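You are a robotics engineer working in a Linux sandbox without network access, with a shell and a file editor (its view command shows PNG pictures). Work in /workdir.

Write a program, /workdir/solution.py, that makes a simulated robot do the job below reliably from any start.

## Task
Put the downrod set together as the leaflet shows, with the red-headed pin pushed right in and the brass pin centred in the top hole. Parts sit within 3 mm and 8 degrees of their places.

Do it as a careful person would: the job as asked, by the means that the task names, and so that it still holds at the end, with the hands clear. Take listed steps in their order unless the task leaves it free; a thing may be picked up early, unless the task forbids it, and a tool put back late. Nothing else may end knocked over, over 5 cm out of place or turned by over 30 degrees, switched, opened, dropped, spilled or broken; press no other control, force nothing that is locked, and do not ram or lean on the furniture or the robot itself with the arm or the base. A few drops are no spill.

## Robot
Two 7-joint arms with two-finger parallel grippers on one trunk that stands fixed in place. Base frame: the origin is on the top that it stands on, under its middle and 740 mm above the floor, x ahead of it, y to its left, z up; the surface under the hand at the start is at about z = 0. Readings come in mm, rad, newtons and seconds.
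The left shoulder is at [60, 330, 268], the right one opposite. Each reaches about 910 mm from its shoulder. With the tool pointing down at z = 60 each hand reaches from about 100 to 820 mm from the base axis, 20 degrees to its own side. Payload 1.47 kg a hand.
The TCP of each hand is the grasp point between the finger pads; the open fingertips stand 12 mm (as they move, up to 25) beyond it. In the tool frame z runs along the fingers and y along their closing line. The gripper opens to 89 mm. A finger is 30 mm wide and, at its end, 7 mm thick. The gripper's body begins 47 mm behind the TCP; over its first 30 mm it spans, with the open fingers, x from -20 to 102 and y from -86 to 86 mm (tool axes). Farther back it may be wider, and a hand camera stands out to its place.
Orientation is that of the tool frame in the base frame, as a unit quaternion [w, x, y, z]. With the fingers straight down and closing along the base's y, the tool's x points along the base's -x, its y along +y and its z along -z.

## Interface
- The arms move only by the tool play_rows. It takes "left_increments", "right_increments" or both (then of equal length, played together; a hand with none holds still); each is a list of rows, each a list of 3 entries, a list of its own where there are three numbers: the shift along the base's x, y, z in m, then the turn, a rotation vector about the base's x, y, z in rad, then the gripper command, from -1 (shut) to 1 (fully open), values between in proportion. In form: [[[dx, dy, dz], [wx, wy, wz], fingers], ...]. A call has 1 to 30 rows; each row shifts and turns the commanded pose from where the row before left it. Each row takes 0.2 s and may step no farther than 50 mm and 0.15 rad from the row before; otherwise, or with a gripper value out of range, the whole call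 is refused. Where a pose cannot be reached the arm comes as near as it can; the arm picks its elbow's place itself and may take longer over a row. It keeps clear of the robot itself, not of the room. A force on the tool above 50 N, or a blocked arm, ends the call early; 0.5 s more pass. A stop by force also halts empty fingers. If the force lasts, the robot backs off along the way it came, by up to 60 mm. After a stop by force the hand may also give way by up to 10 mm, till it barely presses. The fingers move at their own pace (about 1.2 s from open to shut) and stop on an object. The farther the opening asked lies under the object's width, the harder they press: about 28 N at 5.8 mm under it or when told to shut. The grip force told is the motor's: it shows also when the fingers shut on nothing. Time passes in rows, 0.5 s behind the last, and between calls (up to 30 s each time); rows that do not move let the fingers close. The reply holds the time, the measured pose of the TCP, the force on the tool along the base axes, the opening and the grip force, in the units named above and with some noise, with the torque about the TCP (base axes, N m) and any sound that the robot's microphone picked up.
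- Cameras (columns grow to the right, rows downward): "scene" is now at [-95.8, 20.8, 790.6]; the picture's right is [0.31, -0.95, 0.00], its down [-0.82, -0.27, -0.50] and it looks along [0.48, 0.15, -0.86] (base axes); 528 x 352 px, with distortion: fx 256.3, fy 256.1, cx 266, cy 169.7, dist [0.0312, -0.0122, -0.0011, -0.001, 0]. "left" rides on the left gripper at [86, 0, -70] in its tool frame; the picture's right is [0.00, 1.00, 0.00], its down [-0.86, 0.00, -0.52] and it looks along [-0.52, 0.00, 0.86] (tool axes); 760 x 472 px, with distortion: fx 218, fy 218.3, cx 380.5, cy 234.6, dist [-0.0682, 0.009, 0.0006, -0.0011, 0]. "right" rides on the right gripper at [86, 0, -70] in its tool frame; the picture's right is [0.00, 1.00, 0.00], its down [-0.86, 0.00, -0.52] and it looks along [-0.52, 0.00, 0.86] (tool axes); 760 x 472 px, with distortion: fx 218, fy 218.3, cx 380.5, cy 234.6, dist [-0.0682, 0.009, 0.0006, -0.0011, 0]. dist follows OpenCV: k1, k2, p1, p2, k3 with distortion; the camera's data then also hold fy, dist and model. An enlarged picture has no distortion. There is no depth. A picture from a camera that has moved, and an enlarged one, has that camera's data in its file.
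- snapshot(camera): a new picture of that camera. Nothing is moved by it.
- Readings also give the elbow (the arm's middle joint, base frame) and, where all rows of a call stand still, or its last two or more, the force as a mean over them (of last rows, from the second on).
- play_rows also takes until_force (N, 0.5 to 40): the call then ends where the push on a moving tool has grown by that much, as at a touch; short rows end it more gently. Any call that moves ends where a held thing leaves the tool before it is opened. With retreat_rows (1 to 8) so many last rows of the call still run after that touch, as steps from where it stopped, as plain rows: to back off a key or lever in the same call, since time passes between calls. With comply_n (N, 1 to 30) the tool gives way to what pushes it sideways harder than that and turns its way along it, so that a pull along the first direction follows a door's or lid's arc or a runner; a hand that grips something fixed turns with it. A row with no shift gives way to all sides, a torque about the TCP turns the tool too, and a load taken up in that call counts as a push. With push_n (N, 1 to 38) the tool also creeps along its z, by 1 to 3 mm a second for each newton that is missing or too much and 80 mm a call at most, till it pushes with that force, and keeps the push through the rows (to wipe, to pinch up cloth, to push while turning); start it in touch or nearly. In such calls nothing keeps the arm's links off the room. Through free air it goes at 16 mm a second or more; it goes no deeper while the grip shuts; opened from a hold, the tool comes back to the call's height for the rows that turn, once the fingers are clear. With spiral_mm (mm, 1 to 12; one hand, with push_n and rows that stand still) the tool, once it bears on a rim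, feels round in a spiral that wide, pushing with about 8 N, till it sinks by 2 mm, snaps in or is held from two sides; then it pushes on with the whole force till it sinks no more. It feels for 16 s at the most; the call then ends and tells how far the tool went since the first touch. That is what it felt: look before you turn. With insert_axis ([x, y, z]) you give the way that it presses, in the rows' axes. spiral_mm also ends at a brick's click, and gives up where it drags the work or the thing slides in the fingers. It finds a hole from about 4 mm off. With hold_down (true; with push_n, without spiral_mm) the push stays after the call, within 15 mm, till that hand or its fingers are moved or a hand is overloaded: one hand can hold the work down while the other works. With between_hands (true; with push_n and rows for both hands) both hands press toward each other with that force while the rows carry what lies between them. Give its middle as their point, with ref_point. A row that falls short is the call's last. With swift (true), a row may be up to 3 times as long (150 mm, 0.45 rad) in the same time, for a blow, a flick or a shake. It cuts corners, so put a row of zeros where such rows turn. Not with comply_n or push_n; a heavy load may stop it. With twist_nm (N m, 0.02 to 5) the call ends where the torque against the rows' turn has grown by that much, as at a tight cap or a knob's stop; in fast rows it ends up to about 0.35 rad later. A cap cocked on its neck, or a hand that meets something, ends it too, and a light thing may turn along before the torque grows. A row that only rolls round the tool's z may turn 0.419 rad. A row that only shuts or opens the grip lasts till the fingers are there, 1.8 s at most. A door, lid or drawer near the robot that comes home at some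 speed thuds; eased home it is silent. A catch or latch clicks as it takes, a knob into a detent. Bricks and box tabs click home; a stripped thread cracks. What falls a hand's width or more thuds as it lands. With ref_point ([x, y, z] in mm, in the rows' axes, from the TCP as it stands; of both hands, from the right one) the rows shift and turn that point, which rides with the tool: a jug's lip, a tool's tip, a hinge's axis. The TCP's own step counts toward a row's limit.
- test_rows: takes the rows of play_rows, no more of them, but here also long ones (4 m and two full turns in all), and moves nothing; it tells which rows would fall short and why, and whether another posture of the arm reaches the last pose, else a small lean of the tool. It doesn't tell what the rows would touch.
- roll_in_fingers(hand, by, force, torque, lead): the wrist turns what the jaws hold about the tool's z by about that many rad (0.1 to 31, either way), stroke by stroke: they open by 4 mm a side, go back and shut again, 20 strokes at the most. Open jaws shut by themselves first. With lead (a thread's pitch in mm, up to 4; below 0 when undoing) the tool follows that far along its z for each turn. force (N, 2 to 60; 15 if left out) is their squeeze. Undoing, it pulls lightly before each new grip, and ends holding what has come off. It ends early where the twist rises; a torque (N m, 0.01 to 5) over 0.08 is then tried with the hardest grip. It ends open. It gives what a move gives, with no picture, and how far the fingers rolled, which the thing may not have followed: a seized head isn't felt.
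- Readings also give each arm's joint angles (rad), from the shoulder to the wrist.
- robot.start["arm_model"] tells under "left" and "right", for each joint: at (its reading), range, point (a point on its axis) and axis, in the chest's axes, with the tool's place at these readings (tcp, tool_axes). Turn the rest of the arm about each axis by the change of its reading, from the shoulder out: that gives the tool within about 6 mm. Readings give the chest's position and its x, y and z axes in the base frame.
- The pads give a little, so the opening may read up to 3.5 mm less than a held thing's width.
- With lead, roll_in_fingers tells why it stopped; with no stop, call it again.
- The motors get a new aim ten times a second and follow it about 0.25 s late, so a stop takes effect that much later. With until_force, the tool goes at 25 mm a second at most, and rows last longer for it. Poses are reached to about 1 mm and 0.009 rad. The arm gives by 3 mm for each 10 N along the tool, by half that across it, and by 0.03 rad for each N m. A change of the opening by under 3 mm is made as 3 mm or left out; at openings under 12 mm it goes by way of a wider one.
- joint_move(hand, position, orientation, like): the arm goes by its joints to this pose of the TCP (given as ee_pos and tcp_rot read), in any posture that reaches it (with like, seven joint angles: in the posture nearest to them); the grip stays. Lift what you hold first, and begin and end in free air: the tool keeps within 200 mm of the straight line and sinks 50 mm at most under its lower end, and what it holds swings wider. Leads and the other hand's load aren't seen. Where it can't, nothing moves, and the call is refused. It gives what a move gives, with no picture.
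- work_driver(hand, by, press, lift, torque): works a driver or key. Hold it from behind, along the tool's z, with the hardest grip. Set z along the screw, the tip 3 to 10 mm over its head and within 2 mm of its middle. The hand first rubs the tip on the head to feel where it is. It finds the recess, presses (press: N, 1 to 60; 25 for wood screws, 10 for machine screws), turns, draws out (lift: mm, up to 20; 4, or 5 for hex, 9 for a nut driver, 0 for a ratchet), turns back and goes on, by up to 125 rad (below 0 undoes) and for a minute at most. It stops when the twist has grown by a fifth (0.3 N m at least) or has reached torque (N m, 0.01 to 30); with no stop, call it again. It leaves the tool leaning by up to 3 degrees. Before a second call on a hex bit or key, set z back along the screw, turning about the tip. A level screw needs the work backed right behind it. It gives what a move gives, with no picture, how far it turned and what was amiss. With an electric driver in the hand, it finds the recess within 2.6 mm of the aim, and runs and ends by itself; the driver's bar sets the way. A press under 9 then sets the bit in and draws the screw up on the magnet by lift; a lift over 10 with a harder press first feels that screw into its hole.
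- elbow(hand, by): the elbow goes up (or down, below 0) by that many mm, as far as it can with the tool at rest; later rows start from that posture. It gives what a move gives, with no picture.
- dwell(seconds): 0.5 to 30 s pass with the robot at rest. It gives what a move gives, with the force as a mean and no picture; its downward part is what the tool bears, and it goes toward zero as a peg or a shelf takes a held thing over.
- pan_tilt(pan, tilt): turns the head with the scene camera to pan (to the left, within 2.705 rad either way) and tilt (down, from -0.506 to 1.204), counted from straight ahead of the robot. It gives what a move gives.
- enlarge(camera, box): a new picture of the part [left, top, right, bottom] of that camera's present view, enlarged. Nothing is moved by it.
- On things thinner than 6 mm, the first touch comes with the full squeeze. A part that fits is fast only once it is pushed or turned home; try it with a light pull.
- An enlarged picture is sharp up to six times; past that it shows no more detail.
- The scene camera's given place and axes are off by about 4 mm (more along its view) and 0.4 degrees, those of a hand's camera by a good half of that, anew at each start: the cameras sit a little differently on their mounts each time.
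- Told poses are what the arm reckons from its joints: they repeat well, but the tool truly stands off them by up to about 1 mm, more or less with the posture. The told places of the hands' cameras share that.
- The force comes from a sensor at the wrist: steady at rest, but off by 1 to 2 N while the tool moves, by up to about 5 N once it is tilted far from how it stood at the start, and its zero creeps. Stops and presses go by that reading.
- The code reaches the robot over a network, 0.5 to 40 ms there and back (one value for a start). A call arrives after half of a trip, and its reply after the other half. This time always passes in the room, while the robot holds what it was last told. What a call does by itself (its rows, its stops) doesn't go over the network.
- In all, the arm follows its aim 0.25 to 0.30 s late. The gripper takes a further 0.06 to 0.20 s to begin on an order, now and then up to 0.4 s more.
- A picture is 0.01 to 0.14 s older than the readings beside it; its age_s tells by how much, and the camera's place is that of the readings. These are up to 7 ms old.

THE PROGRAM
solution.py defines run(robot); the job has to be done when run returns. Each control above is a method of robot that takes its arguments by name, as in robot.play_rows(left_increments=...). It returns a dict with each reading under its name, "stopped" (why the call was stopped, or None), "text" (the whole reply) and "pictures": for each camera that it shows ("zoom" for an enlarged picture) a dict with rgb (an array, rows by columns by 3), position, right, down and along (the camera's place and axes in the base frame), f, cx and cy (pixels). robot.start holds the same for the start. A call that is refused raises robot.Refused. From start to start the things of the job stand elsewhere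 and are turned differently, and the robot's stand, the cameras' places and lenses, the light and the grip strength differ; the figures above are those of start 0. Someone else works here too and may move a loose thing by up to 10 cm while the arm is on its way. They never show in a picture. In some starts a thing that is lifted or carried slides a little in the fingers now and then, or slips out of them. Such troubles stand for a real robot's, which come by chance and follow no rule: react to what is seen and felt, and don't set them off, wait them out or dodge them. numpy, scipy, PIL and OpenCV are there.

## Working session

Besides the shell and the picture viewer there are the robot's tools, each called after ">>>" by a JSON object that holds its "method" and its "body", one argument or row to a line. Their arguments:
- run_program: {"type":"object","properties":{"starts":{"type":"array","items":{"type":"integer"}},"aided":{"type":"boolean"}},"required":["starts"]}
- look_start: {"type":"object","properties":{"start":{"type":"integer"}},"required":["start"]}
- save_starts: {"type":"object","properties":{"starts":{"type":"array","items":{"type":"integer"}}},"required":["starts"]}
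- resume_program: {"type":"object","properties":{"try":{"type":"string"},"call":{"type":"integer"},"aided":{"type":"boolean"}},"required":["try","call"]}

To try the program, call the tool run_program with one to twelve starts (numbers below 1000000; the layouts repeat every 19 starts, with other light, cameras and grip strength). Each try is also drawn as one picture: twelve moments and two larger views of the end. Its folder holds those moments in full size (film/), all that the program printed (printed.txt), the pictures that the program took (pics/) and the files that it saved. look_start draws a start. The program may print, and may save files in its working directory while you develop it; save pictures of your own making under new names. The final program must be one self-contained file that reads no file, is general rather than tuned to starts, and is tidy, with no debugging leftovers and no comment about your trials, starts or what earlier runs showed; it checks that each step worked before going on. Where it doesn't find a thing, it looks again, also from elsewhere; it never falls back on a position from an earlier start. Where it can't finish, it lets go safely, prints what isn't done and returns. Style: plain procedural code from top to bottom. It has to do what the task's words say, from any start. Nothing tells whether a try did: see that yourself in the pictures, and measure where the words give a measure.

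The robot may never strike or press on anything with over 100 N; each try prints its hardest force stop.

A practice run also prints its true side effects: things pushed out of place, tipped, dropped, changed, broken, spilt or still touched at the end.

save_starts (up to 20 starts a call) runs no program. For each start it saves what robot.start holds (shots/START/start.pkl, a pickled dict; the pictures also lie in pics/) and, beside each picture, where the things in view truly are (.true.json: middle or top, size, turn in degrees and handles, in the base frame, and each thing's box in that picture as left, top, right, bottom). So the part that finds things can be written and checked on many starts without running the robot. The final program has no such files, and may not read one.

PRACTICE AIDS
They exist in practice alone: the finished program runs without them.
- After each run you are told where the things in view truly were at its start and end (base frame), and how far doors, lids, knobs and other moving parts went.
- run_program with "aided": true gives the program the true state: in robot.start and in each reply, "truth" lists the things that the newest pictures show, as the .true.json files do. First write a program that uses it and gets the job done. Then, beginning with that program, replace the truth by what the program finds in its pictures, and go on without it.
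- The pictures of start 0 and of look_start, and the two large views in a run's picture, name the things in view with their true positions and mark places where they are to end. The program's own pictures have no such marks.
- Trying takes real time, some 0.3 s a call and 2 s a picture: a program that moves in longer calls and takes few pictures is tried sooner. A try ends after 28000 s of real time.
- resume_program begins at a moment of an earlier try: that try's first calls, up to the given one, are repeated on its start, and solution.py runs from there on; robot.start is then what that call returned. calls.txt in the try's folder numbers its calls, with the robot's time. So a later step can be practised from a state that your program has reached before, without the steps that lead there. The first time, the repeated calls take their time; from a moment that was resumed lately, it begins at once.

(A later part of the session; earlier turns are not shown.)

```bash
cd /workdir && cat src/c_vision.py
```

```text
# ---------------------------------------------------------------- outlines in pictures

def project(view, points):
    q = (points - view["eye"]) @ view["axes"]
    depth = np.maximum(q[..., 2], 1.0)
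    x, y = q[..., 0] / depth, q[..., 1] / depth
    r2 = np.minimum(x * x + y * y, 4.0)
    scale = view["f"] * (1 + view["dist"][0] * r2 + view["dist"][1] * r2 * r2)
    return np.stack([x * scale + view["cx"], y * scale + view["cy"]], -1)


def on_plane(view, pixels, z):
    """Where the rays through these pixels of an enlarged picture meet the level z."""
    ray = np.insert((pixels - [view["cx"], view["cy"]]) / view["f"], 2, 1.0, -1) @ view["axes"].T
    return view["eye"] + ray * (z - view["eye"][2]) / np.minimum(ray[..., 2:], -1e-3)


def in_picture(view, pixels, border=4):
    size = np.array(view["rgb"].shape[1::-1])
    return ((pixels >= border) & (pixels < size - border)).all(-1)


def sample(image, pixels):
    where = np.ascontiguousarray(pixels.reshape(-1, pixels.shape[-2], 2), np.float32)
    return cv2.remap(image, where, None, cv2.INTER_LINEAR).reshape(pixels.shape[:-1] + image.shape[2:])


def gradients(rgb, blur):
    image = cv2.GaussianBlur(np.sqrt(rgb.astype(np.float32) + 12), (0, 0), blur)
    gx, gy = cv2.Sobel(image, -1, 1, 0) * blur / 8, cv2.Sobel(image, -1, 0, 1) * blur / 8
    return np.dstack([(gx * gx).mean(2), (gx * gy).mean(2), (gy * gy).mean(2)])


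def edge_across(gradient, nx, ny):
    across = gradient[..., 0] * nx * nx + 2 * gradient[..., 1] * nx * ny + gradient[..., 2] * ny * ny
    return np.sqrt(np.maximum(3 * across - 2 * (gradient[..., 0] + gradient[..., 2]), 0))


def edges(view, blur, pixels, normals):
    """How strong an edge with the given normal is at each pixel."""
    if blur not in view:
        view[blur] = gradients(view["rgb"], blur)
    return edge_across(sample(view[blur], pixels), normals[..., 0], normals[..., 1])


def soft(strength):
    return strength / (strength + 0.15)


def behind(shape, points, eye, depth):
    """Which points (in the solid's own frame) the solid hides from the eye."""
    ray = points[:, None] + unit(eye - points)[:, None] * np.arange(0.6, depth, 0.6)[:, None]
    return (gap_to(shape, ray) < -0.5).any(1)


def screened(view, points, name):
    """Which points of the named thing are hidden by the fingers, their load or the parts already fitted."""
    hidden = np.zeros(len(points), bool)
    for screen, (origin, axes) in view["screens"].items():
        if screen != name:
            hidden |= behind(SHAPES[screen], (points - origin) @ axes, (view["eye"] - origin) @ axes, 150)
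    tcp, axes = view["tool"]
    ray = (points - tcp) @ axes + ((view["eye"] - points) @ axes) * np.linspace(0, 0.95, 120)[:, None, None]
    back = fingertip(view["gap"]) + 1 - ray[..., 2]
    out = np.abs(ray[..., 1]) - view["gap"] / 2
    return hidden | ((np.abs(ray[..., 0]) < 17) & (back > 0) & (out > -0.6) & (out < 9 + 0.4 * back)).any(0)


def hole_rims(shape, eye):
    """Points and tangents of the drillings that face the eye."""
    points = np.vstack(shape["holes"])
    tangents = np.vstack([unit(np.roll(rim, -1, 0) - np.roll(rim, 1, 0)) for rim in shape["holes"]])
    facing = (unit(points[:, :2]) * unit(eye[:2] - points[:, :2])).sum(1) > 0.4
    facing |= np.hypot(points[:, 0], points[:, 1]) > 20
    return points[facing], tangents[facing]


def outline(shape, eye):
    """Points and tangents of the rims and silhouettes seen from the eye, in the solid's own frame."""
    if "wires" in shape:
        return shape["wires"]
    corners = shape["profile"]
    sides = np.roll(corners, -1, 0) - corners
    normals = unit(sides[:, ::-1] * [1, -1])
    distance, azimuth = np.hypot(eye[0], eye[1]), bearing(eye)
    found = [hole_rims(shape, eye)] if shape["holes"] else []
    for (r, z), side, before, normal in zip(corners, sides, np.roll(normals, 1, 0), normals):
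        if r > 0:
            t = np.linspace(0, 2 * np.pi, int(np.clip(4.2 * r, 24, 90)), endpoint=False)
            a, b = [n[0] * (distance * np.cos(t) - r) + n[1] * (eye[2] - z) > 0 for n in (before, normal)]
            t = azimuth + t[a | b if before @ normal < 0.8 else a != b]
            found.append((r * heading(t) + z * UP, heading(t + np.pi / 2)))
        graze = normal[0] * r - normal[1] * (eye[2] - z)
        if normal[0] > 0 and abs(graze) < normal[0] * distance:
            count = int(np.ceil(np.linalg.norm(side) / 1.5))
            line = [r, z] + side * (np.arange(count)[:, None] + 0.5) / count
            for t in azimuth + np.array([1, -1]) * np.arccos(graze / (normal[0] * distance)):
                plane = np.array([heading(t), UP])
                found.append((line @ plane, np.tile(unit(side) @ plane, (count, 1))))
    points, tangents = [np.vstack(part) for part in zip(*found)]
    seen = ~behind(shape, points, eye, np.hypot(2 * shape["radius"], shape["height"]))
    return points[seen], tangents[seen]


def traced(name, view, pose, points, tangents):
    """The outline points that show in the picture, with their pixels and normals there."""
    placed = pose[0] + points @ pose[1].T
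    pixels = project(view, placed)
    normals = unit(project(view, placed + 0.2 * tangents @ pose[1].T) - pixels)[:, ::-1] * [1, -1]
    shown = in_picture(view, pixels) & ~screened(view, placed, name)
    return points[shown], pixels[shown], normals[shown]


def match(name, view, pose, reach):
    """Slides the outline by up to reach mm to its best place and pairs its points with edges."""
    points, pixels, normals = traced(name, view, pose, *outline(SHAPES[name], (view["eye"] - pose[0]) @ pose[1]))
    if len(points) < 12:
        return dict(points=points, normals=normals, target=pixels, weight=np.zeros(len(points)), score=0.0)
    span = max(2.0, reach * view["f"] / np.linalg.norm(view["eye"] - pose[0] - pose[1] @ points.mean(0)))
    for blur in (4.0, 2.0, 1.0):
        if blur == 1 or span >= 5 * blur:
            shifts = block((-span, span), (-span, span), gap=blur if blur > 1 else 0.7)
            scores = soft(edges(view, blur, pixels + shifts[:, None], normals)).mean(1)
            pixels, span = pixels + shifts[scores.argmax()], min(span, 2.5 * blur)
    steps = np.arange(-3, 3.01, 0.5)
    strength = edges(view, 1.0, pixels + steps[:, None, None] * normals, normals)
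    peak = (strength[1:-1] >= strength[:-2]) & (strength[1:-1] > strength[2:])
    best = (peak * soft(strength[1:-1]) * np.exp(-steps[1:-1, None] ** 2 / 8)).argmax(0)
    low, top, high = [strength[best + k, np.arange(len(best))] for k in range(3)]
    offset = steps[best + 1] + 0.25 * np.clip((high - low) / np.maximum(2 * top - low - high, 1e-6), -1, 1)
    return dict(points=points, normals=normals, target=pixels + offset[:, None] * normals,
                weight=soft(top) * peak[best, np.arange(len(best))], score=scores.max())


def misfit(pairs, view, pose):
    error = project(view, pose[0] + pairs["points"] @ pose[1].T) - pairs["target"]
    return (error * pairs["normals"]).sum(1) * pairs["weight"]


def fit(name, views, pose, spread, reach, frame=LEVEL, pivot=0.0):
    """The pose that best explains the pictures, and its score from 0 to 1.

    spread tells how far the pose may be off along and about the axes of frame; it turns about
    the point of its own z given by pivot."""
    spread = np.array(spread, float)
    x = np.zeros(np.count_nonzero(spread))

    def placed(x):
        change = np.zeros(6)
        change[spread > 0] = x * spread[spread > 0]
        axes = turn(frame @ change[3:]) @ pose[1]
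        return pose[0] + frame @ change[:3] + (pose[1] - axes)[:, 2] * pivot, axes

    def errors(x):
        trial = placed(x)
        return np.hstack([0.5 * misfit(pairs, view, trial) for pairs, view in zip(found, views)] + [x])

    for slide in (reach, reach / 2, min(reach / 4, 0.5), 0):
        found = [match(name, view, placed(x), slide) for view in views]
        x = least_squares(errors, x, loss="soft_l1", f_scale=0.5, max_nfev=10).x
    return placed(x), np.mean([pairs["score"] for pairs in found])


def hole_evidence(name, view, pose):
    """Positive if the picture shows drillings where the part in this pose would have them."""
    eye = (view["eye"] - pose[0]) @ pose[1]
    points, tangents = hole_rims(SHAPES[name], eye)
    seen = ~behind(SHAPES[name], points, eye, 60)
    _, pixels, normals = traced(name, view, pose, points[seen], tangents[seen])
    return (soft(edges(view, 1.0, pixels, normals)) - 0.3).sum() if len(pixels) else 0.0


def spun(name, views, pose):
    """The pose turned about its z so that its drillings lie on those seen in the last view.

    Between two ways a quarter turn apart, as the coupling's screw holes allow, all the views decide."""
    options = [(pose[0], pose[1] @ turn(UP * angle)) for angle in np.radians(np.arange(0, 180, 2))]
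    best = max(options, key=lambda option: hole_evidence(name, views[-1], option))
    return best if name == "rod" else quartered(views, best)


def quartered(views, pose):
    options = [pose, (pose[0], pose[1] @ turn(UP * np.pi / 2))]
    placed = [[fit("coupling", [view], option, [4, 4, 0, 0, 0, 0.02], 4)[0] for view in views] for option in options]
    scores = [sum(hole_evidence("coupling", view, seen) for view, seen in zip(views, poses)) for poses in placed]
    return options[np.argmax(scores)]


# ---------------------------------------------------------------- finding things on the table

MAP_CORNER, MAP_CELL = np.array([-20.0, -720.0]), 1.5


def leaflet_face(u, v):
    """Points of the leaflet's face, u to the left and v up from the middle of its lower edge."""
    return np.stack([v * np.cos(LEAFLET_SLOPE), u, v * np.sin(LEAFLET_SLOPE)], -1)


def find_leaflet(view):
    """The pose of the middle of the leaflet's lower edge (x into the board), and the likeness."""
    dark = np.array([[".+#".index(c) for c in row] for row in LEAFLET_PRINT], float)
    row, column = (np.indices(dark.shape).reshape(2, -1) + 0.5) / np.array(dark.shape)[:, None]
    face = leaflet_face(LEAFLET_WIDTH * (0.5 - column), LEAFLET_FACE * (1 - row))
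    wanted = unit(dark.mean() - dark.ravel())
    grey = view["rgb"].mean(2).astype(np.float32)
    middle, span = np.array([500.0, 0.0, 0.0]), np.array([300.0, 560.0, 1.2])
    for step, blur in ((16.0, 3.0), (4.0, 1.5)):
        image = cv2.GaussianBlur(grey, (0, 0), blur)
        places = middle[:2] + block((-span[0], span[0]), (-span[1], span[1]), gap=step)
        results = []
        for yaw in middle[2] + np.arange(-span[2], span[2] + 1e-6, step / 160):
            seen = sample(image, project(view, np.insert(places, 2, 0, 1)[:, None] + face @ turn(UP * yaw).T))
            seen -= seen.mean(1, keepdims=True)
            likeness = seen @ wanted / np.hypot(np.linalg.norm(seen, axis=1), 100)
            results.append((likeness.max(), *places[likeness.argmax()], yaw))
        score, *middle = max(results)
        span = np.array([24.0, 24.0, 0.15])
    return (flat(middle), turn(UP * middle[2])), score


def blot(mask, view, points, margin):
    """Clears from a picture's mask what the hull of these points covers."""
    hull = cv2.convexHull(np.clip(project(view, points), -2e4, 2e4).astype(np.int32))
    cv2.fillConvexPoly(mask, hull, 0)
    cv2.polylines(mask, [hull], True, 0, 2 * margin)


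def open_table(view):
    """A mask of the picture without the leaflet, the robot's feet and what is far away."""
    height, width = view["rgb"].shape[:2]
    ground = on_plane(view, np.dstack(np.meshgrid(np.arange(width), np.arange(height))), 0)
    mask = ((np.abs(ground[..., 0] - 350) < 370) & (np.abs(ground[..., 1]) < 720)).astype(np.uint8)
    origin, axes = world["leaflet"]
    mask[((ground - origin) @ axes)[..., 0] > LEAFLET_DEPTH] = 0
    corners = leaflet_face(*block((-LEAFLET_WIDTH / 2, LEAFLET_WIDTH / 2), (0, LEAFLET_FACE), gap=60).T)
    blot(mask, view, origin + np.vstack([corners, corners * [1, 1, 0]]) @ axes.T, 6)
    for foot in (*SHOULDER.values(), np.zeros(3)):
        blot(mask, view, foot + circle(62, 0, 16), 1)
    for name, pose in view["screens"].items():
        blot(mask, view, skin_of(name, pose), 2)
    for side in (1, -1):
        pad = block((-17, 17), (0, 16), (-20, fingertip(view["gap"]) + 1), gap=50) + [0, view["gap"] / 2, 0]
        blot(mask, view, view["tool"][0] + (pad * [1, side, 1]) @ view["tool"][1].T, 2)
    return mask


def colours(view, mask):
    """Masks of the colours of the parts, judged against the bare table."""
    rgb = cv2.GaussianBlur(view["rgb"].astype(np.float32), (0, 0), 0.8) + 4
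    pale = (mask > 0) & (rgb.min(2) > 0.65 * rgb.max(2)) & (rgb.mean(2) > 0.6 * np.percentile(rgb, 70))
    table = np.median(rgb[pale], 0) if pale.sum() > 500 else np.median(rgb, (0, 1))
    r, g, b = np.moveaxis(rgb / table, 2, 0)
    light = (r + g + b) / 3
    found = dict(red=(r > 1.6 * g) & (r > 1.6 * b) & (r > 0.5),
                 gold=(g > 1.35 * b) & (r > 1.55 * b) & (r < 1.55 * g) & (r > 0.4),
                 blue=(b > 1.5 * r) & (b > 1.2 * g))
    plain = ~(found["red"] | found["gold"] | found["blue"])
    found.update(dark=plain & (light < 0.7) & (g < 1.3 * r), pale=plain & (light > 0.6))
    return {name: (where & (mask > 0)).astype(np.uint8) for name, where in found.items()}


def circle_mean(layers, view, radius, z):
    """For each place on the map, the mean of the layers round a level circle over that place.

    The layers show the picture as cast on the table; each point takes the one for its direction."""
    grow = view["eye"][2] / (view["eye"][2] - z)
    offsets = np.round(circle(radius * grow / MAP_CELL, 0, 32)).astype(int)
    total = sum(np.roll(layers[k // 2 % len(layers)], -offset[:2], (0, 1)) for k, offset in enumerate(offsets))
    under = (view["eye"][1::-1] - MAP_CORNER[::-1]) / MAP_CELL
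    back = np.column_stack([grow * np.eye(2), (1 - grow) * under])
    return cv2.warpAffine(total / 32, back, total.shape[::-1], flags=cv2.INTER_LINEAR | cv2.WARP_INVERSE_MAP)


def find_standing(view, mask, tints, names):
    """Candidates (score, name, pose) for the parts that stand on the table."""
    cells = MAP_CORNER + MAP_CELL * np.moveaxis(np.indices((500, 960)), 0, -1)
    pixels = project(view, np.insert(cells, 2, 0, -1))
    gradient = gradients(sample(view["rgb"], pixels), 1.0)
    valid = cv2.erode(sample(mask, pixels), np.ones((5, 5), np.uint8))
    rims = [valid * soft(edge_across(gradient, np.sin(a), np.cos(a))).astype(np.float32)
            for a in (np.arange(8) + 0.25) * np.pi / 8]
    candidates = []
    for name in names:
        sign = SIGNS[name]
        tint = [sample(tints[sign["colour"]], pixels).astype(np.float32)]
        likeness = (np.mean([circle_mean(rims, view, *rim) for rim in sign["rims"]], 0)
                    * np.mean([circle_mean(tint, view, *face) for face in sign["faces"]], 0) ** 2)
        for _ in range(3):
            cell = np.unravel_index(likeness.argmax(), likeness.shape)
            if likeness[cell] < 0.1:
                break
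            pose, score = fit(name, [view], (flat(cells[cell]), LEVEL), [3, 3, 0, 0, 0, 0], 2)
            candidates.append((np.sqrt(score * likeness[cell]), name, pose))
            cv2.circle(likeness, (int(cell[1]), int(cell[0])), 20, 0, -1)
    return candidates


def blobs(view, mask, z):
    """The mask's patches as points on the level z, the largest first."""
    count, labels, stats, _ = cv2.connectedComponentsWithStats(cv2.dilate(mask, np.ones((3, 3), np.uint8)))
    order = [k for k in 1 + np.argsort(-stats[1:, cv2.CC_STAT_AREA]) if stats[k, cv2.CC_STAT_AREA] > 20]
    return [on_plane(view, np.argwhere((labels == k) & (mask > 0))[:, ::-1], z) for k in order[:6]]


def lying(name, point, yaw):
    """The pose of a pin that lies with the middle of its coloured part at this point."""
    direction = unit(heading(yaw) + UP * (0.11 if name == "red" else 0))
    return point - direction * (43 if name == "red" else 21), axes_along(direction)


def find_pin(view, tint, name):
    """Candidates (score, name, pose) for a pin, from the patches of its colour."""
    candidates = []
    for patch in blobs(view, tint, 6.5 if name == "red" else 3.0):
        middle, size, angle = cv2.minAreaRect(patch[:, :2].astype(np.float32))
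        if not (8 < max(size) < 32 if name == "red" else 15 < max(size) < 58 and min(size) < 18):
            continue
        point = np.array([*middle, patch[0, 2]])
        yaws = np.arange(0, 360, 10) if name == "red" else angle + 90 * (size[1] > size[0]) + np.arange(-8, 9, 4)
        poses = [lying(name, point, yaw) for yaw in np.radians(yaws)]
        pose = max(poses, key=lambda pose: match(name, view, pose, 3)["score"])
        pose, score = fit(name, [view], pose, [3, 3, 0, 0, 0, 0.1], 3, pivot=SHAPES[name]["height"] / 2)
        candidates.append((score, name, pose))
    return candidates


def find_rest(view, blue):
    """The pose of the pin rest if all of it shows in the picture."""
    for patch in blobs(view, blue, REST_BLOCKS[0][4]):
        middle, size, angle = cv2.minAreaRect(patch[:, :2].astype(np.float32))
        if 82 < max(size) < 105 and 56 < min(size) < 78:
            yaw = np.radians(angle + 90 * (size[1] > size[0]))
            return max((fit("rest", [view], (flat(middle), turn(UP * (yaw + half))), [3, 3, 0, 0, 0, 0.05], 6)
                        for half in (0, np.pi)), key=lambda result: result[1])[0]
    return None


def any_attitude(name, views, point, yaw, reach):
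    """The pose and score of a part that may lie any way round, seen in line with this point."""
    shape, view = SHAPES[name], views[-1]
    slopes = np.radians((-25, -12, 0, 12, 25) if name == "rod" else (-65, -40, -15, 10, 35, 60))
    yaws = yaw + np.radians((-6, 0, 6) if name == "rod" else np.arange(0, 360, 30))
    attitudes = [axes_along(heading(a) + np.tan(slope) * UP) for slope in slopes for a in yaws]
    poses = []
    for axes in attitudes + [LEVEL, turn([np.pi, 0, 0])]:
        middle = axes[:, 2] * shape["height"] / 2
        z = middle[2] - (shape["skin"] @ axes[2]).min()
        poses.append((view["eye"] + (point - view["eye"]) * (view["eye"][2] - z) / (view["eye"][2] - point[2]) - middle,
                      axes))
    poses.sort(key=lambda pose: -match(name, view, pose, reach)["score"])
    spread = [10, 10, 3 * len(views), 0.2, 0.2, 0.2]
    return max((fit(name, views, pose, spread, reach, pivot=shape["height"] / 2) for pose in poses[:6]),
               key=lambda result: result[1])


def find_fallen(view, mask, tint, name):
    """Candidates (score, name, pose) for a part in any attitude, from the edges that the mask leaves."""
    gradient = gradients(view["rgb"], 1.0)
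    busy = mask * (gradient[..., 0] + gradient[..., 2] > 0.04).astype(np.uint8)
    across = max(2 * SHAPES[name]["radius"], SHAPES[name]["height"])
    candidates = []
    for patch in blobs(view, cv2.morphologyEx(busy, cv2.MORPH_CLOSE, np.ones((11, 11), np.uint8)), 15):
        middle, size, angle = cv2.minAreaRect(patch[:, :2].astype(np.float32))
        if 0.55 * across < max(size) < 1.7 * across and min(size) > 0.7 * SHAPES[name]["radius"]:
            yaw = np.radians(angle + 90 * (size[1] > size[0]))
            pose, score = any_attitude(name, [view], np.array([*middle, 15]), yaw, 0.2 * across)
            pixels = project(view, skin_of(name, pose))
            coloured = sample(cv2.dilate(tint * mask, np.ones((5, 5), np.uint8)), pixels).mean()
            shown = (in_picture(view, pixels) * sample(mask, pixels)).mean()
            candidates.append((score * min(coloured / 0.7, 1) * min(shown / 0.85, 1) ** 2, name, pose))
    return candidates
```

```bash
cd /workdir && cat src/d_robot.py
```

```text
# ---------------------------------------------------------------- the robot and what it knows

SIDE = dict(left=1, right=-1)
SHOULDER = dict(left=np.array([60.0, 330.0, 0.0]), right=np.array([60.0, -330.0, 0.0]))
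CAMERA_AT = np.array([85.7, 0.0, -70.4])
CAMERA_AXES = turn([0, -0.5434, 0]) @ turn(UP * np.pi / 2)
STEP = 30.0

now = {}          # the newest readings
aim = {}          # hand -> the pose it was last told
jaws = {}         # hand -> the opening it was last told
cameras = {}      # hand -> its camera's lens and the corrections to its place
held = {}         # hand -> (name, pose in the tool frame) of what it holds
holds = {}        # hand -> the width of its grip, and whether its load can be fitted directly from it
way_out = {}      # hand -> the pose to back off to when its work at close quarters is over
parked = set()    # the hands that are out of the way
baulked = set()   # the hands that could not bring the pin now at hand to its hole
parts = {}        # name -> pose of each part that has been found and is not held
measured = set()  # the parts whose pose comes from a close look
lost = {}         # name -> where a part was last, which may now lie any way round
fitted = []       # the parts that are in their place
world = {}        # where the leaflet, the rod's holder and the pin rest are


def fingertip(gap):
    """How far the fingertips stand beyond the TCP at this opening."""
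    return np.interp(gap, [20, 45, 67, 89], [25.3, 23.3, 19.3, 12.0])


def tool_axes(yaw, pitch=0.0, roll=0.0):
    """Fingers down, the camera on the side given by yaw; pitch lowers the camera's side."""
    return turn(UP * yaw) @ turn([0, pitch, 0]) @ turn([roll, 0, 0]) @ np.diag([1.0, -1.0, -1.0])


def yaw_of(axes):
    return bearing(np.cross(UP, axes[:, 1]) + axes[:, 0])


def pose_of(hand):
    w, x, y, z = now[hand + "_tcp_rot"]
    return np.array(now[hand + "_ee_pos"], float), Rotation.from_quat([x, y, z, w]).as_matrix()


def gap_of(hand):
    """The opening that the fingers have or are on their way to."""
    return holds[hand]["width"] if hand in held else jaws[hand]


def other(hand):
    return "left" if hand == "right" else "right"


def forget(name):
    """Notes that a part is not where it was thought to be."""
    lost[name] = middle_of(name, parts.pop(name))
    measured.discard(name)
    if name in fitted:
        fitted.remove(name)


# ---------------------------------------------------------------- keeping clear

def crust(*spans, gap):
    """Points on the faces of a box."""
    points = block(*spans, gap=gap)
    return points[((points == points.min(0)) | (points == points.max(0))).any(1)]


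def hand_points(gap, load=None):
    """Points on the hand, its camera, its wrist and its load, in the tool frame."""
    tip, half = fingertip(gap), gap / 2
    finger = np.vstack([crust((-16, 16), (half, half + 7), (tip - 11, tip), gap=6),
                        crust((-16, 16), (half, half + 13), (tip - 30, tip - 11), gap=9),
                        crust((-15, 15), (half, half + 24), (tip - 50, tip - 30), gap=12),
                        crust((-15, 15), (half, 52 + 0.38 * gap), (-90, tip - 52), gap=14)])
    points = [finger, finger * [1, -1, 1],
              crust((-24, 24), (-54, 54), (-80, -47), gap=12), crust((-33, 33), (-54, 54), (-150, -95), gap=16),
              crust((-58, -30), (-17, 17), (-118, -80), gap=14), crust((72, 110), (-22, 22), (-97, -65), gap=12),
              crust((37, 80), (-18, 18), (-122, -92), gap=15)]
    points += [circle(50, z, 12) for z in (-160, -200, -240, -280)]
    return np.vstack(points + ([skin_of(*load)] if load else []))


def obstacles_but(*without):
    """What stands on the table, as upright rounded boxes: x, y, yaw, half length and width, rounding, top."""
    rows = [(0, 0, 0, 0, 0, 42, 800)]
    for x, y, _ in SHOULDER.values():
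        rows += [(x, y, 0, 0, 0, 66, 16), (x, y, 0, 0, 0, 52, 330)]
    for name, pose in parts.items():
        if name not in without:
            rows += boxes_of(name, pose)
    if "holder" in world:
        rows += [(*world["holder"][:2], 0, 0, 0, 18, 26), (*world["holder"][:2], 0, 0, 0, 38, 5)]
    if "rest" in world:
        origin, axes = world["rest"]
        rows += [(*(origin + axes @ [x, y, 0])[:2], bearing(axes[:, 0]), length, width, 0, top)
                 for x, y, length, width, top in REST_BLOCKS]
    return np.array(rows, float)


def boxes_of(name, pose):
    axis = pose[1][:, 2]
    if abs(axis[2]) < 0.98:
        frame = turn(UP * bearing(axis))
        points = skin_of(name, pose) @ frame
        low, high = points.min(0), points.max(0)
        return [(*(frame @ (low + high) / 2)[:2], bearing(axis), *(high - low)[:2] / 2, 0, high[2])]
    radius, z = SHAPES[name]["profile"].T
    middle, z = middle_of(name, pose), pose[0][2] + axis[2] * z
    shoulder = z[radius > 0.8 * radius.max()].max()
    neck = radius[z >= min(shoulder + 1, z.max())].max()
    return [(*middle[:2], 0, 0, 0, radius.max(), shoulder), (*middle[:2], 0, 0, 0, neck, z.max())]


def box_gaps(points, obstacles):
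    x, y, yaw, length, width, rounding, top = obstacles.T
    dx, dy = points[:, :1] - x, points[:, 1:2] - y
    u = np.abs(dx * np.cos(yaw) + dy * np.sin(yaw)) - length
    v = np.abs(dy * np.cos(yaw) - dx * np.sin(yaw)) - width
    out = np.hypot(np.maximum(u, 0), np.maximum(v, 0)) + np.minimum(np.maximum(u, v), 0) - rounding
    over = points[:, 2:] - top
    return np.hypot(np.maximum(out, 0), np.maximum(over, 0)) + np.minimum(np.maximum(out, over), 0)


def leaflet_gap(points):
    """How far the points are from the leaflet and from the wall that stands close behind it."""
    deep, along, high = ((points - world["leaflet"][0]) @ world["leaflet"][1]).T
    board = np.maximum.reduce([high * np.cos(LEAFLET_SLOPE) - deep * np.sin(LEAFLET_SLOPE), -deep,
                               np.abs(along) - LEAFLET_WIDTH / 2, high - LEAFLET_FACE * np.sin(LEAFLET_SLOPE)])
    return np.minimum(board - 12, 0.75 * LEAFLET_DEPTH - deep)


def clearance(poses, points, obstacles):
    """The least room, up to 30 mm, that these points of the tool frame have in any of the poses."""
    least = 30.0
    for origin, axes in poses:
        placed = origin + points @ axes.T
        low, high = placed.min(0), placed.max(0)
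        aside = np.maximum(low[:2] - obstacles[:, :2], obstacles[:, :2] - high[:2]).max(1)
        near = obstacles[(aside < obstacles[:, 3:6].sum(1) + 30) & (obstacles[:, 6] > low[2] - 30)]
        least = min(least, leaflet_gap(placed).min(), box_gaps(placed, near).min(initial=30),
                    low[2] if low[2] < -0.5 else 30)
    return least


def room_for(hand, poses, *without):
    """The clearance of the hand as it is now, with its load, from all but the named parts."""
    return clearance(poses, hand_points(gap_of(hand), held.get(hand)), obstacles_but(*without))


def strain(hand, pose):
    """A cost for how awkward a pose is for the arm; infinite where it is hopeless."""
    wrist = pose[0] - 247 * pose[1][:, 2]
    stretch = apart(wrist, SHOULDER[hand])
    twist = abs(wrap(yaw_of(pose[1]) - bearing(pose[0] - SHOULDER[hand])))
    if twist > 2.6 or not 165 < stretch < 730:
        return np.inf
    return 0.25 * max(240 - stretch, 0) + 0.03 * max(stretch - 450, 0) + 0.8 * twist + 8 * max(twist - 2, 0)


# ---------------------------------------------------------------- moving

def straight(start, goal, step=STEP):
    spin = turn_between(start[1], goal[1])
    count = int(np.ceil(max(np.linalg.norm(goal[0] - start[0]) / step, np.linalg.norm(spin) / 0.13, 1e-3)))
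    return [(start[0] + s * (goal[0] - start[0]), turn(s * spin) @ start[1]) for s in np.arange(1, count + 1) / count]


def swing(hand, start, goal):
    """A path round the shoulder that never turns the camera towards it, where the wrist's range ends."""
    ends, leans = [], []
    for origin, axes in (start, goal):
        azimuth = bearing(origin - SHOULDER[hand])
        ends.append([apart(origin, SHOULDER[hand]), azimuth, origin[2], azimuth + wrap(yaw_of(axes) - azimuth)])
        leans.append(turn(-UP * yaw_of(axes)) @ axes)
    change, spin = np.subtract(ends[1], ends[0]), turn_between(*leans)
    length = np.linalg.norm(change[:3] * [1, max(ends[0][0], ends[1][0]), 1])
    count = int(np.ceil(max(length / STEP, np.hypot(change[3], np.linalg.norm(spin)) / 0.13, 1e-3)))
    path = []
    for s in np.arange(1, count + 1) / count:
        radius, azimuth, z, yaw = ends[0] + s * change
        path.append((SHOULDER[hand] + radius * heading(azimuth) + z * UP, turn(UP * yaw) @ turn(s * spin) @ leans[0]))
    return path


def route(hand, goal):
    """The lowest clear way up, across and down to the goal, or None."""
    start = aim[hand]
    points, obstacles = hand_points(gap_of(hand), held.get(hand)), obstacles_but()
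    at_ends = min(18, clearance([start, goal], points, obstacles) - 0.5)
    if np.linalg.norm(goal[0] - start[0]) < 120 and np.linalg.norm(turn_between(start[1], goal[1])) < 0.3:
        if clearance(straight(start, goal, 10), points, obstacles) >= max(at_ends, 1):
            return straight(start, goal)
    lowest = 62 - min((points @ axes[2]).min() for axes in (start[1], goal[1]))
    heights = np.arange(max(lowest, min(start[0][2], goal[0][2])), 420, 25)
    for across, height in itertools.product((28, 14, at_ends) if hand in held else (14, at_ends), heights):
        above = [(flat(origin) + UP * max(height, origin[2]), axes) for origin, axes in (start, goal)]
        away = [shifted(end, unit(flat(end[0] - SHOULDER[hand])) * max(210 - apart(end[0], SHOULDER[hand]), 0))
                for end in above]
        up, down = straight(start, above[0]), straight(above[1], goal)
        over = straight(above[0], away[0]) + swing(hand, *away) + straight(away[1], above[1])
        between = [((a[0] + b[0]) / 2, a[1]) for a, b in zip(over, over[1:])]
        if (clearance(over + between, points, obstacles) >= across
                and clearance(up + down, points, obstacles) >= min(at_ends, max(at_ends - 4, 1))):
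            return up + over + down
    return None


def rows_for(hand, path):
    command = float(np.clip(jaws[hand] / 44.5 - 1, -1, 1))
    return [[((b[0] - a[0]) / 1000).tolist(), turn_between(a[1], b[1]).tolist(), command]
            for a, b in zip([aim[hand]] + path, path)]


def reachable(robot, hand, path):
    picked = [path[k] for k in np.unique(np.linspace(len(path) - 1, 0, min(len(path), 30)).round().astype(int))]
    try:
        reply = robot.test_rows(**{hand + "_increments": rows_for(hand, picked)})
    except robot.Refused:
        return False
    return not reply.get(hand + " hand would fall short")


def play(robot, hand, path, **options):
    """Follows the path and comes to rest. False if a touch that was asked for ended it."""
    parked.discard(hand)
    rows = rows_for(hand, path + path[-1:] * 2)
    for first in range(0, len(rows), 30):
        now.update(robot.play_rows(**{hand + "_increments": rows[first:first + 30]}, **options))
        stop = now["stopped"] or ""
        if hand in held and ("left the tool" in stop or now[hand + "_grip_width"] < gap_of(hand) - 3):
            aim[hand], jaws[hand] = pose_of(hand), gap_of(hand) + 12
            name, seat = held.pop(hand)
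            lost[name] = middle_of(name, compose(aim[hand], seat))
            raise Setback(f"the {TITLES[name]} slipped out of the fingers")
        if stop:
            aim[hand] = pose_of(hand)
            if "as was asked" in stop:
                return False
            raise Setback(stop)
    origin, axes = pose_of(hand)
    off, askew = origin - path[-1][0], turn_between(path[-1][1], axes)
    if np.linalg.norm(off) > 4 or np.linalg.norm(askew) > 0.04:
        aim[hand] = origin, axes
        if np.linalg.norm(now[hand + "_force"]) > 8:
            way_out.setdefault(hand, shifted(aim[hand], 20 * UP))
        raise Setback(f"the {hand} arm fell short of its pose")
    aim[hand] = path[-1][0] + 0.3 * off, turn(0.3 * askew) @ path[-1][1]
    return True


def move(robot, hand, goal, step=STEP):
    play(robot, hand, straight(aim[hand], goal, step))


def feel(robot, hand, goal, force=5.0, step=5.0):
    """Moves gently to the goal. False if something was touched on the way."""
    return play(robot, hand, straight(aim[hand], goal, step), until_force=force)


def grip(robot, hand, gap):
    jaws[hand] = gap
    play(robot, hand, [aim[hand]] * 2)
    return now[hand + "_grip_width"]


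def back_off(robot, hand):
    move(robot, hand, way_out.pop(hand), step=15)


def travel(robot, hand, path):
    """Follows a long path and raises the elbow again, which drifts down on the way."""
    play(robot, hand, path)
    if abs(np.sin(now[hand + "_joint angles"][2])) > 0.35:
        now.update(robot.elbow(hand=hand, by=300))


def go(robot, hand, goal, then=()):
    """Travels to the goal if the way is clear and the poses after it can be reached as well."""
    if strain(hand, goal) == np.inf or room_for(hand, [goal]) < 2:
        return False
    park(robot, other(hand))
    path = route(hand, goal)
    if not path or not reachable(robot, hand, path + list(then)):
        return False
    travel(robot, hand, path)
    return True


def unwind(robot, hand):
    """Brings an empty arm whose shoulder has turned over back to its plain posture."""
    if np.cos(now[hand + "_joint angles"][2]) > 0 or hand in held:
        return
    for azimuth in SIDE[hand] * np.array([-0.85, -0.3, 0.4]):
        goal = SHOULDER[hand] + 440 * heading(azimuth) + 380 * UP, tool_axes(azimuth)
        path = room_for(hand, [goal]) >= 30 and route(hand, goal)
        if path and reachable(robot, hand, path):
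            travel(robot, hand, path)
            q = now[hand + "_joint angles"]
            like = [float(-SIDE[hand] * azimuth), float(q[1] * np.cos(q[2])), 0.0, q[3], 0.0, q[5], q[6]]
            now.update(robot.joint_move(hand=hand, position=now[hand + "_ee_pos"], orientation=now[hand + "_tcp_rot"],
                                        like=like))
            aim[hand] = pose_of(hand)
            return


def park(robot, hand):
    """Takes the hand as far to its own side as the wall allows."""
    if hand in parked:
        return
    if hand not in held:
        jaws[hand] = 20.0
    unwind(robot, hand)
    for azimuth, radius in ((35, 380), (55, 300), (35, 280), (15, 250), (0, 220), (-15, 215), (-30, 215), (-45, 215)):
        azimuth = SIDE[hand] * np.radians(azimuth)
        goal = SHOULDER[hand] + radius * heading(azimuth) + 340 * UP, tool_axes(azimuth + SIDE[hand] * 2.0)
        path = room_for(hand, [goal]) > 5 and route(hand, goal)
        if path:
            travel(robot, hand, path)
            break
    parked.add(hand)


# ---------------------------------------------------------------- looking

def plain_view(picture):
    axes = np.column_stack([picture[key] for key in ("right", "down", "along")])
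    return dict(rgb=picture["rgb"], f=picture["f"], cx=picture["cx"], cy=picture["cy"],
                dist=picture.get("dist", (0, 0)), eye=np.array(picture["position"], float),
                axes=Rotation.from_matrix(axes).as_matrix())


def mounted(view, mount):
    """The view with its camera placed on the tool by the mount's corrections."""
    view["eye"], view["axes"] = compose(view["tool"], (CAMERA_AT + mount[:3], turn(mount[3:]) @ CAMERA_AXES))
    return view


def hand_view(hand, picture):
    view, camera = plain_view(picture), cameras[hand]
    axes = turn(camera["tilt"]) @ view["axes"] @ CAMERA_AXES.T
    view.update(tool=(view["eye"] + camera["shift"] - axes @ CAMERA_AT, axes), gap=now[hand + "_grip_width"],
                screens={name: parts[name] for name in fitted})
    if hand in held:
        view["screens"][held[hand][0]] = compose(view["tool"], held[hand][1])
    return mounted(view, camera["mount"])


def zoom(robot, hand, point, radius):
    """An enlarged picture of what lies within radius of the point."""
    lens = mounted(dict(cameras[hand]["lens"], tool=pose_of(hand)), cameras[hand]["mount"])
    size = np.array(lens["rgb"].shape[1::-1], float)
    middle = project(lens, point)
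    extent = np.abs(project(lens, point + circle(radius, 0, 8) @ lens["axes"].T) - middle).max(0)
    half = size * np.clip((extent / size).max(), 1 / 12, 0.499)
    middle = np.clip(middle, half, size - half)
    return robot.enlarge(camera=hand, box=[*(middle - half).tolist(), *(middle + half).tolist()])["pictures"]["zoom"]


def look(robot, hand, point, radius):
    return hand_view(hand, zoom(robot, hand, point, radius))


def calibrate(robot, hand):
    """Finds how the hand's camera sits on the tool, from views of the coupling on all sides that it can reach."""
    spot, camera = parts["coupling"][0], cameras[hand]
    pictures, tools = [], []
    for side, height in ((1, 260), (1, 80), (0, 150), (-1, 80), (-1, 260)):
        options = [(flat(spot) + UP * (height + more), tool_axes(bearing(spot - SHOULDER[hand]) + side * twist))
                   for twist in (1.5, 1.1, 0.7) for more in (0, 40, 90)]
        if any(go(robot, hand, pose) for pose in options[:9 if side else 3]):
            pictures.append(zoom(robot, hand, spot + 18 * UP, 52))
            tools.append(pose_of(hand))
    if len(pictures) < 4:
        return False
    camera["tilt"] += np.mean([turn_between(hand_view(hand, p)["tool"][1], t[1]) for p, t in zip(pictures, tools)], 0)
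    camera["shift"] += np.mean([t[0] - hand_view(hand, p)["tool"][0] for p, t in zip(pictures, tools)], 0)
    views = [hand_view(hand, picture) for picture in pictures]
    spread = np.array([3, 3, 3, 0.008, 0.008, 0.008, 8, 8, 0.5, 0.1])
    start = np.array([0, 0, 0, 0, 0, 0, spot[0], spot[1], 0, bearing(parts["coupling"][1][:, 0])])
    x = np.concatenate([camera["mount"], start[6:]])

    def coupling(x):
        return x[6:9], turn(UP * x[9])

    def errors(x):
        return np.hstack([0.2 * misfit(pairs, mounted(view, x[:6]), coupling(x)) for pairs, view in zip(found, views)]
                         + [(x - start) / spread])

    for reach in (14, 4, 1, 0):
        found = [match("coupling", mounted(view, x[:6]), coupling(x), reach) for view in views]
        x = least_squares(errors, x, loss="soft_l1", x_scale=spread, max_nfev=20).x
    scores = [match("coupling", mounted(view, x[:6]), coupling(x), 0)["score"] for view in views]
    if min(scores) < 0.3:
        forget("coupling")
        raise Setback("the coupling was not where it was expected")
    camera.update(mount=x[:6], known=True)
    parts["coupling"] = quartered(views, coupling(x))
    return True
```

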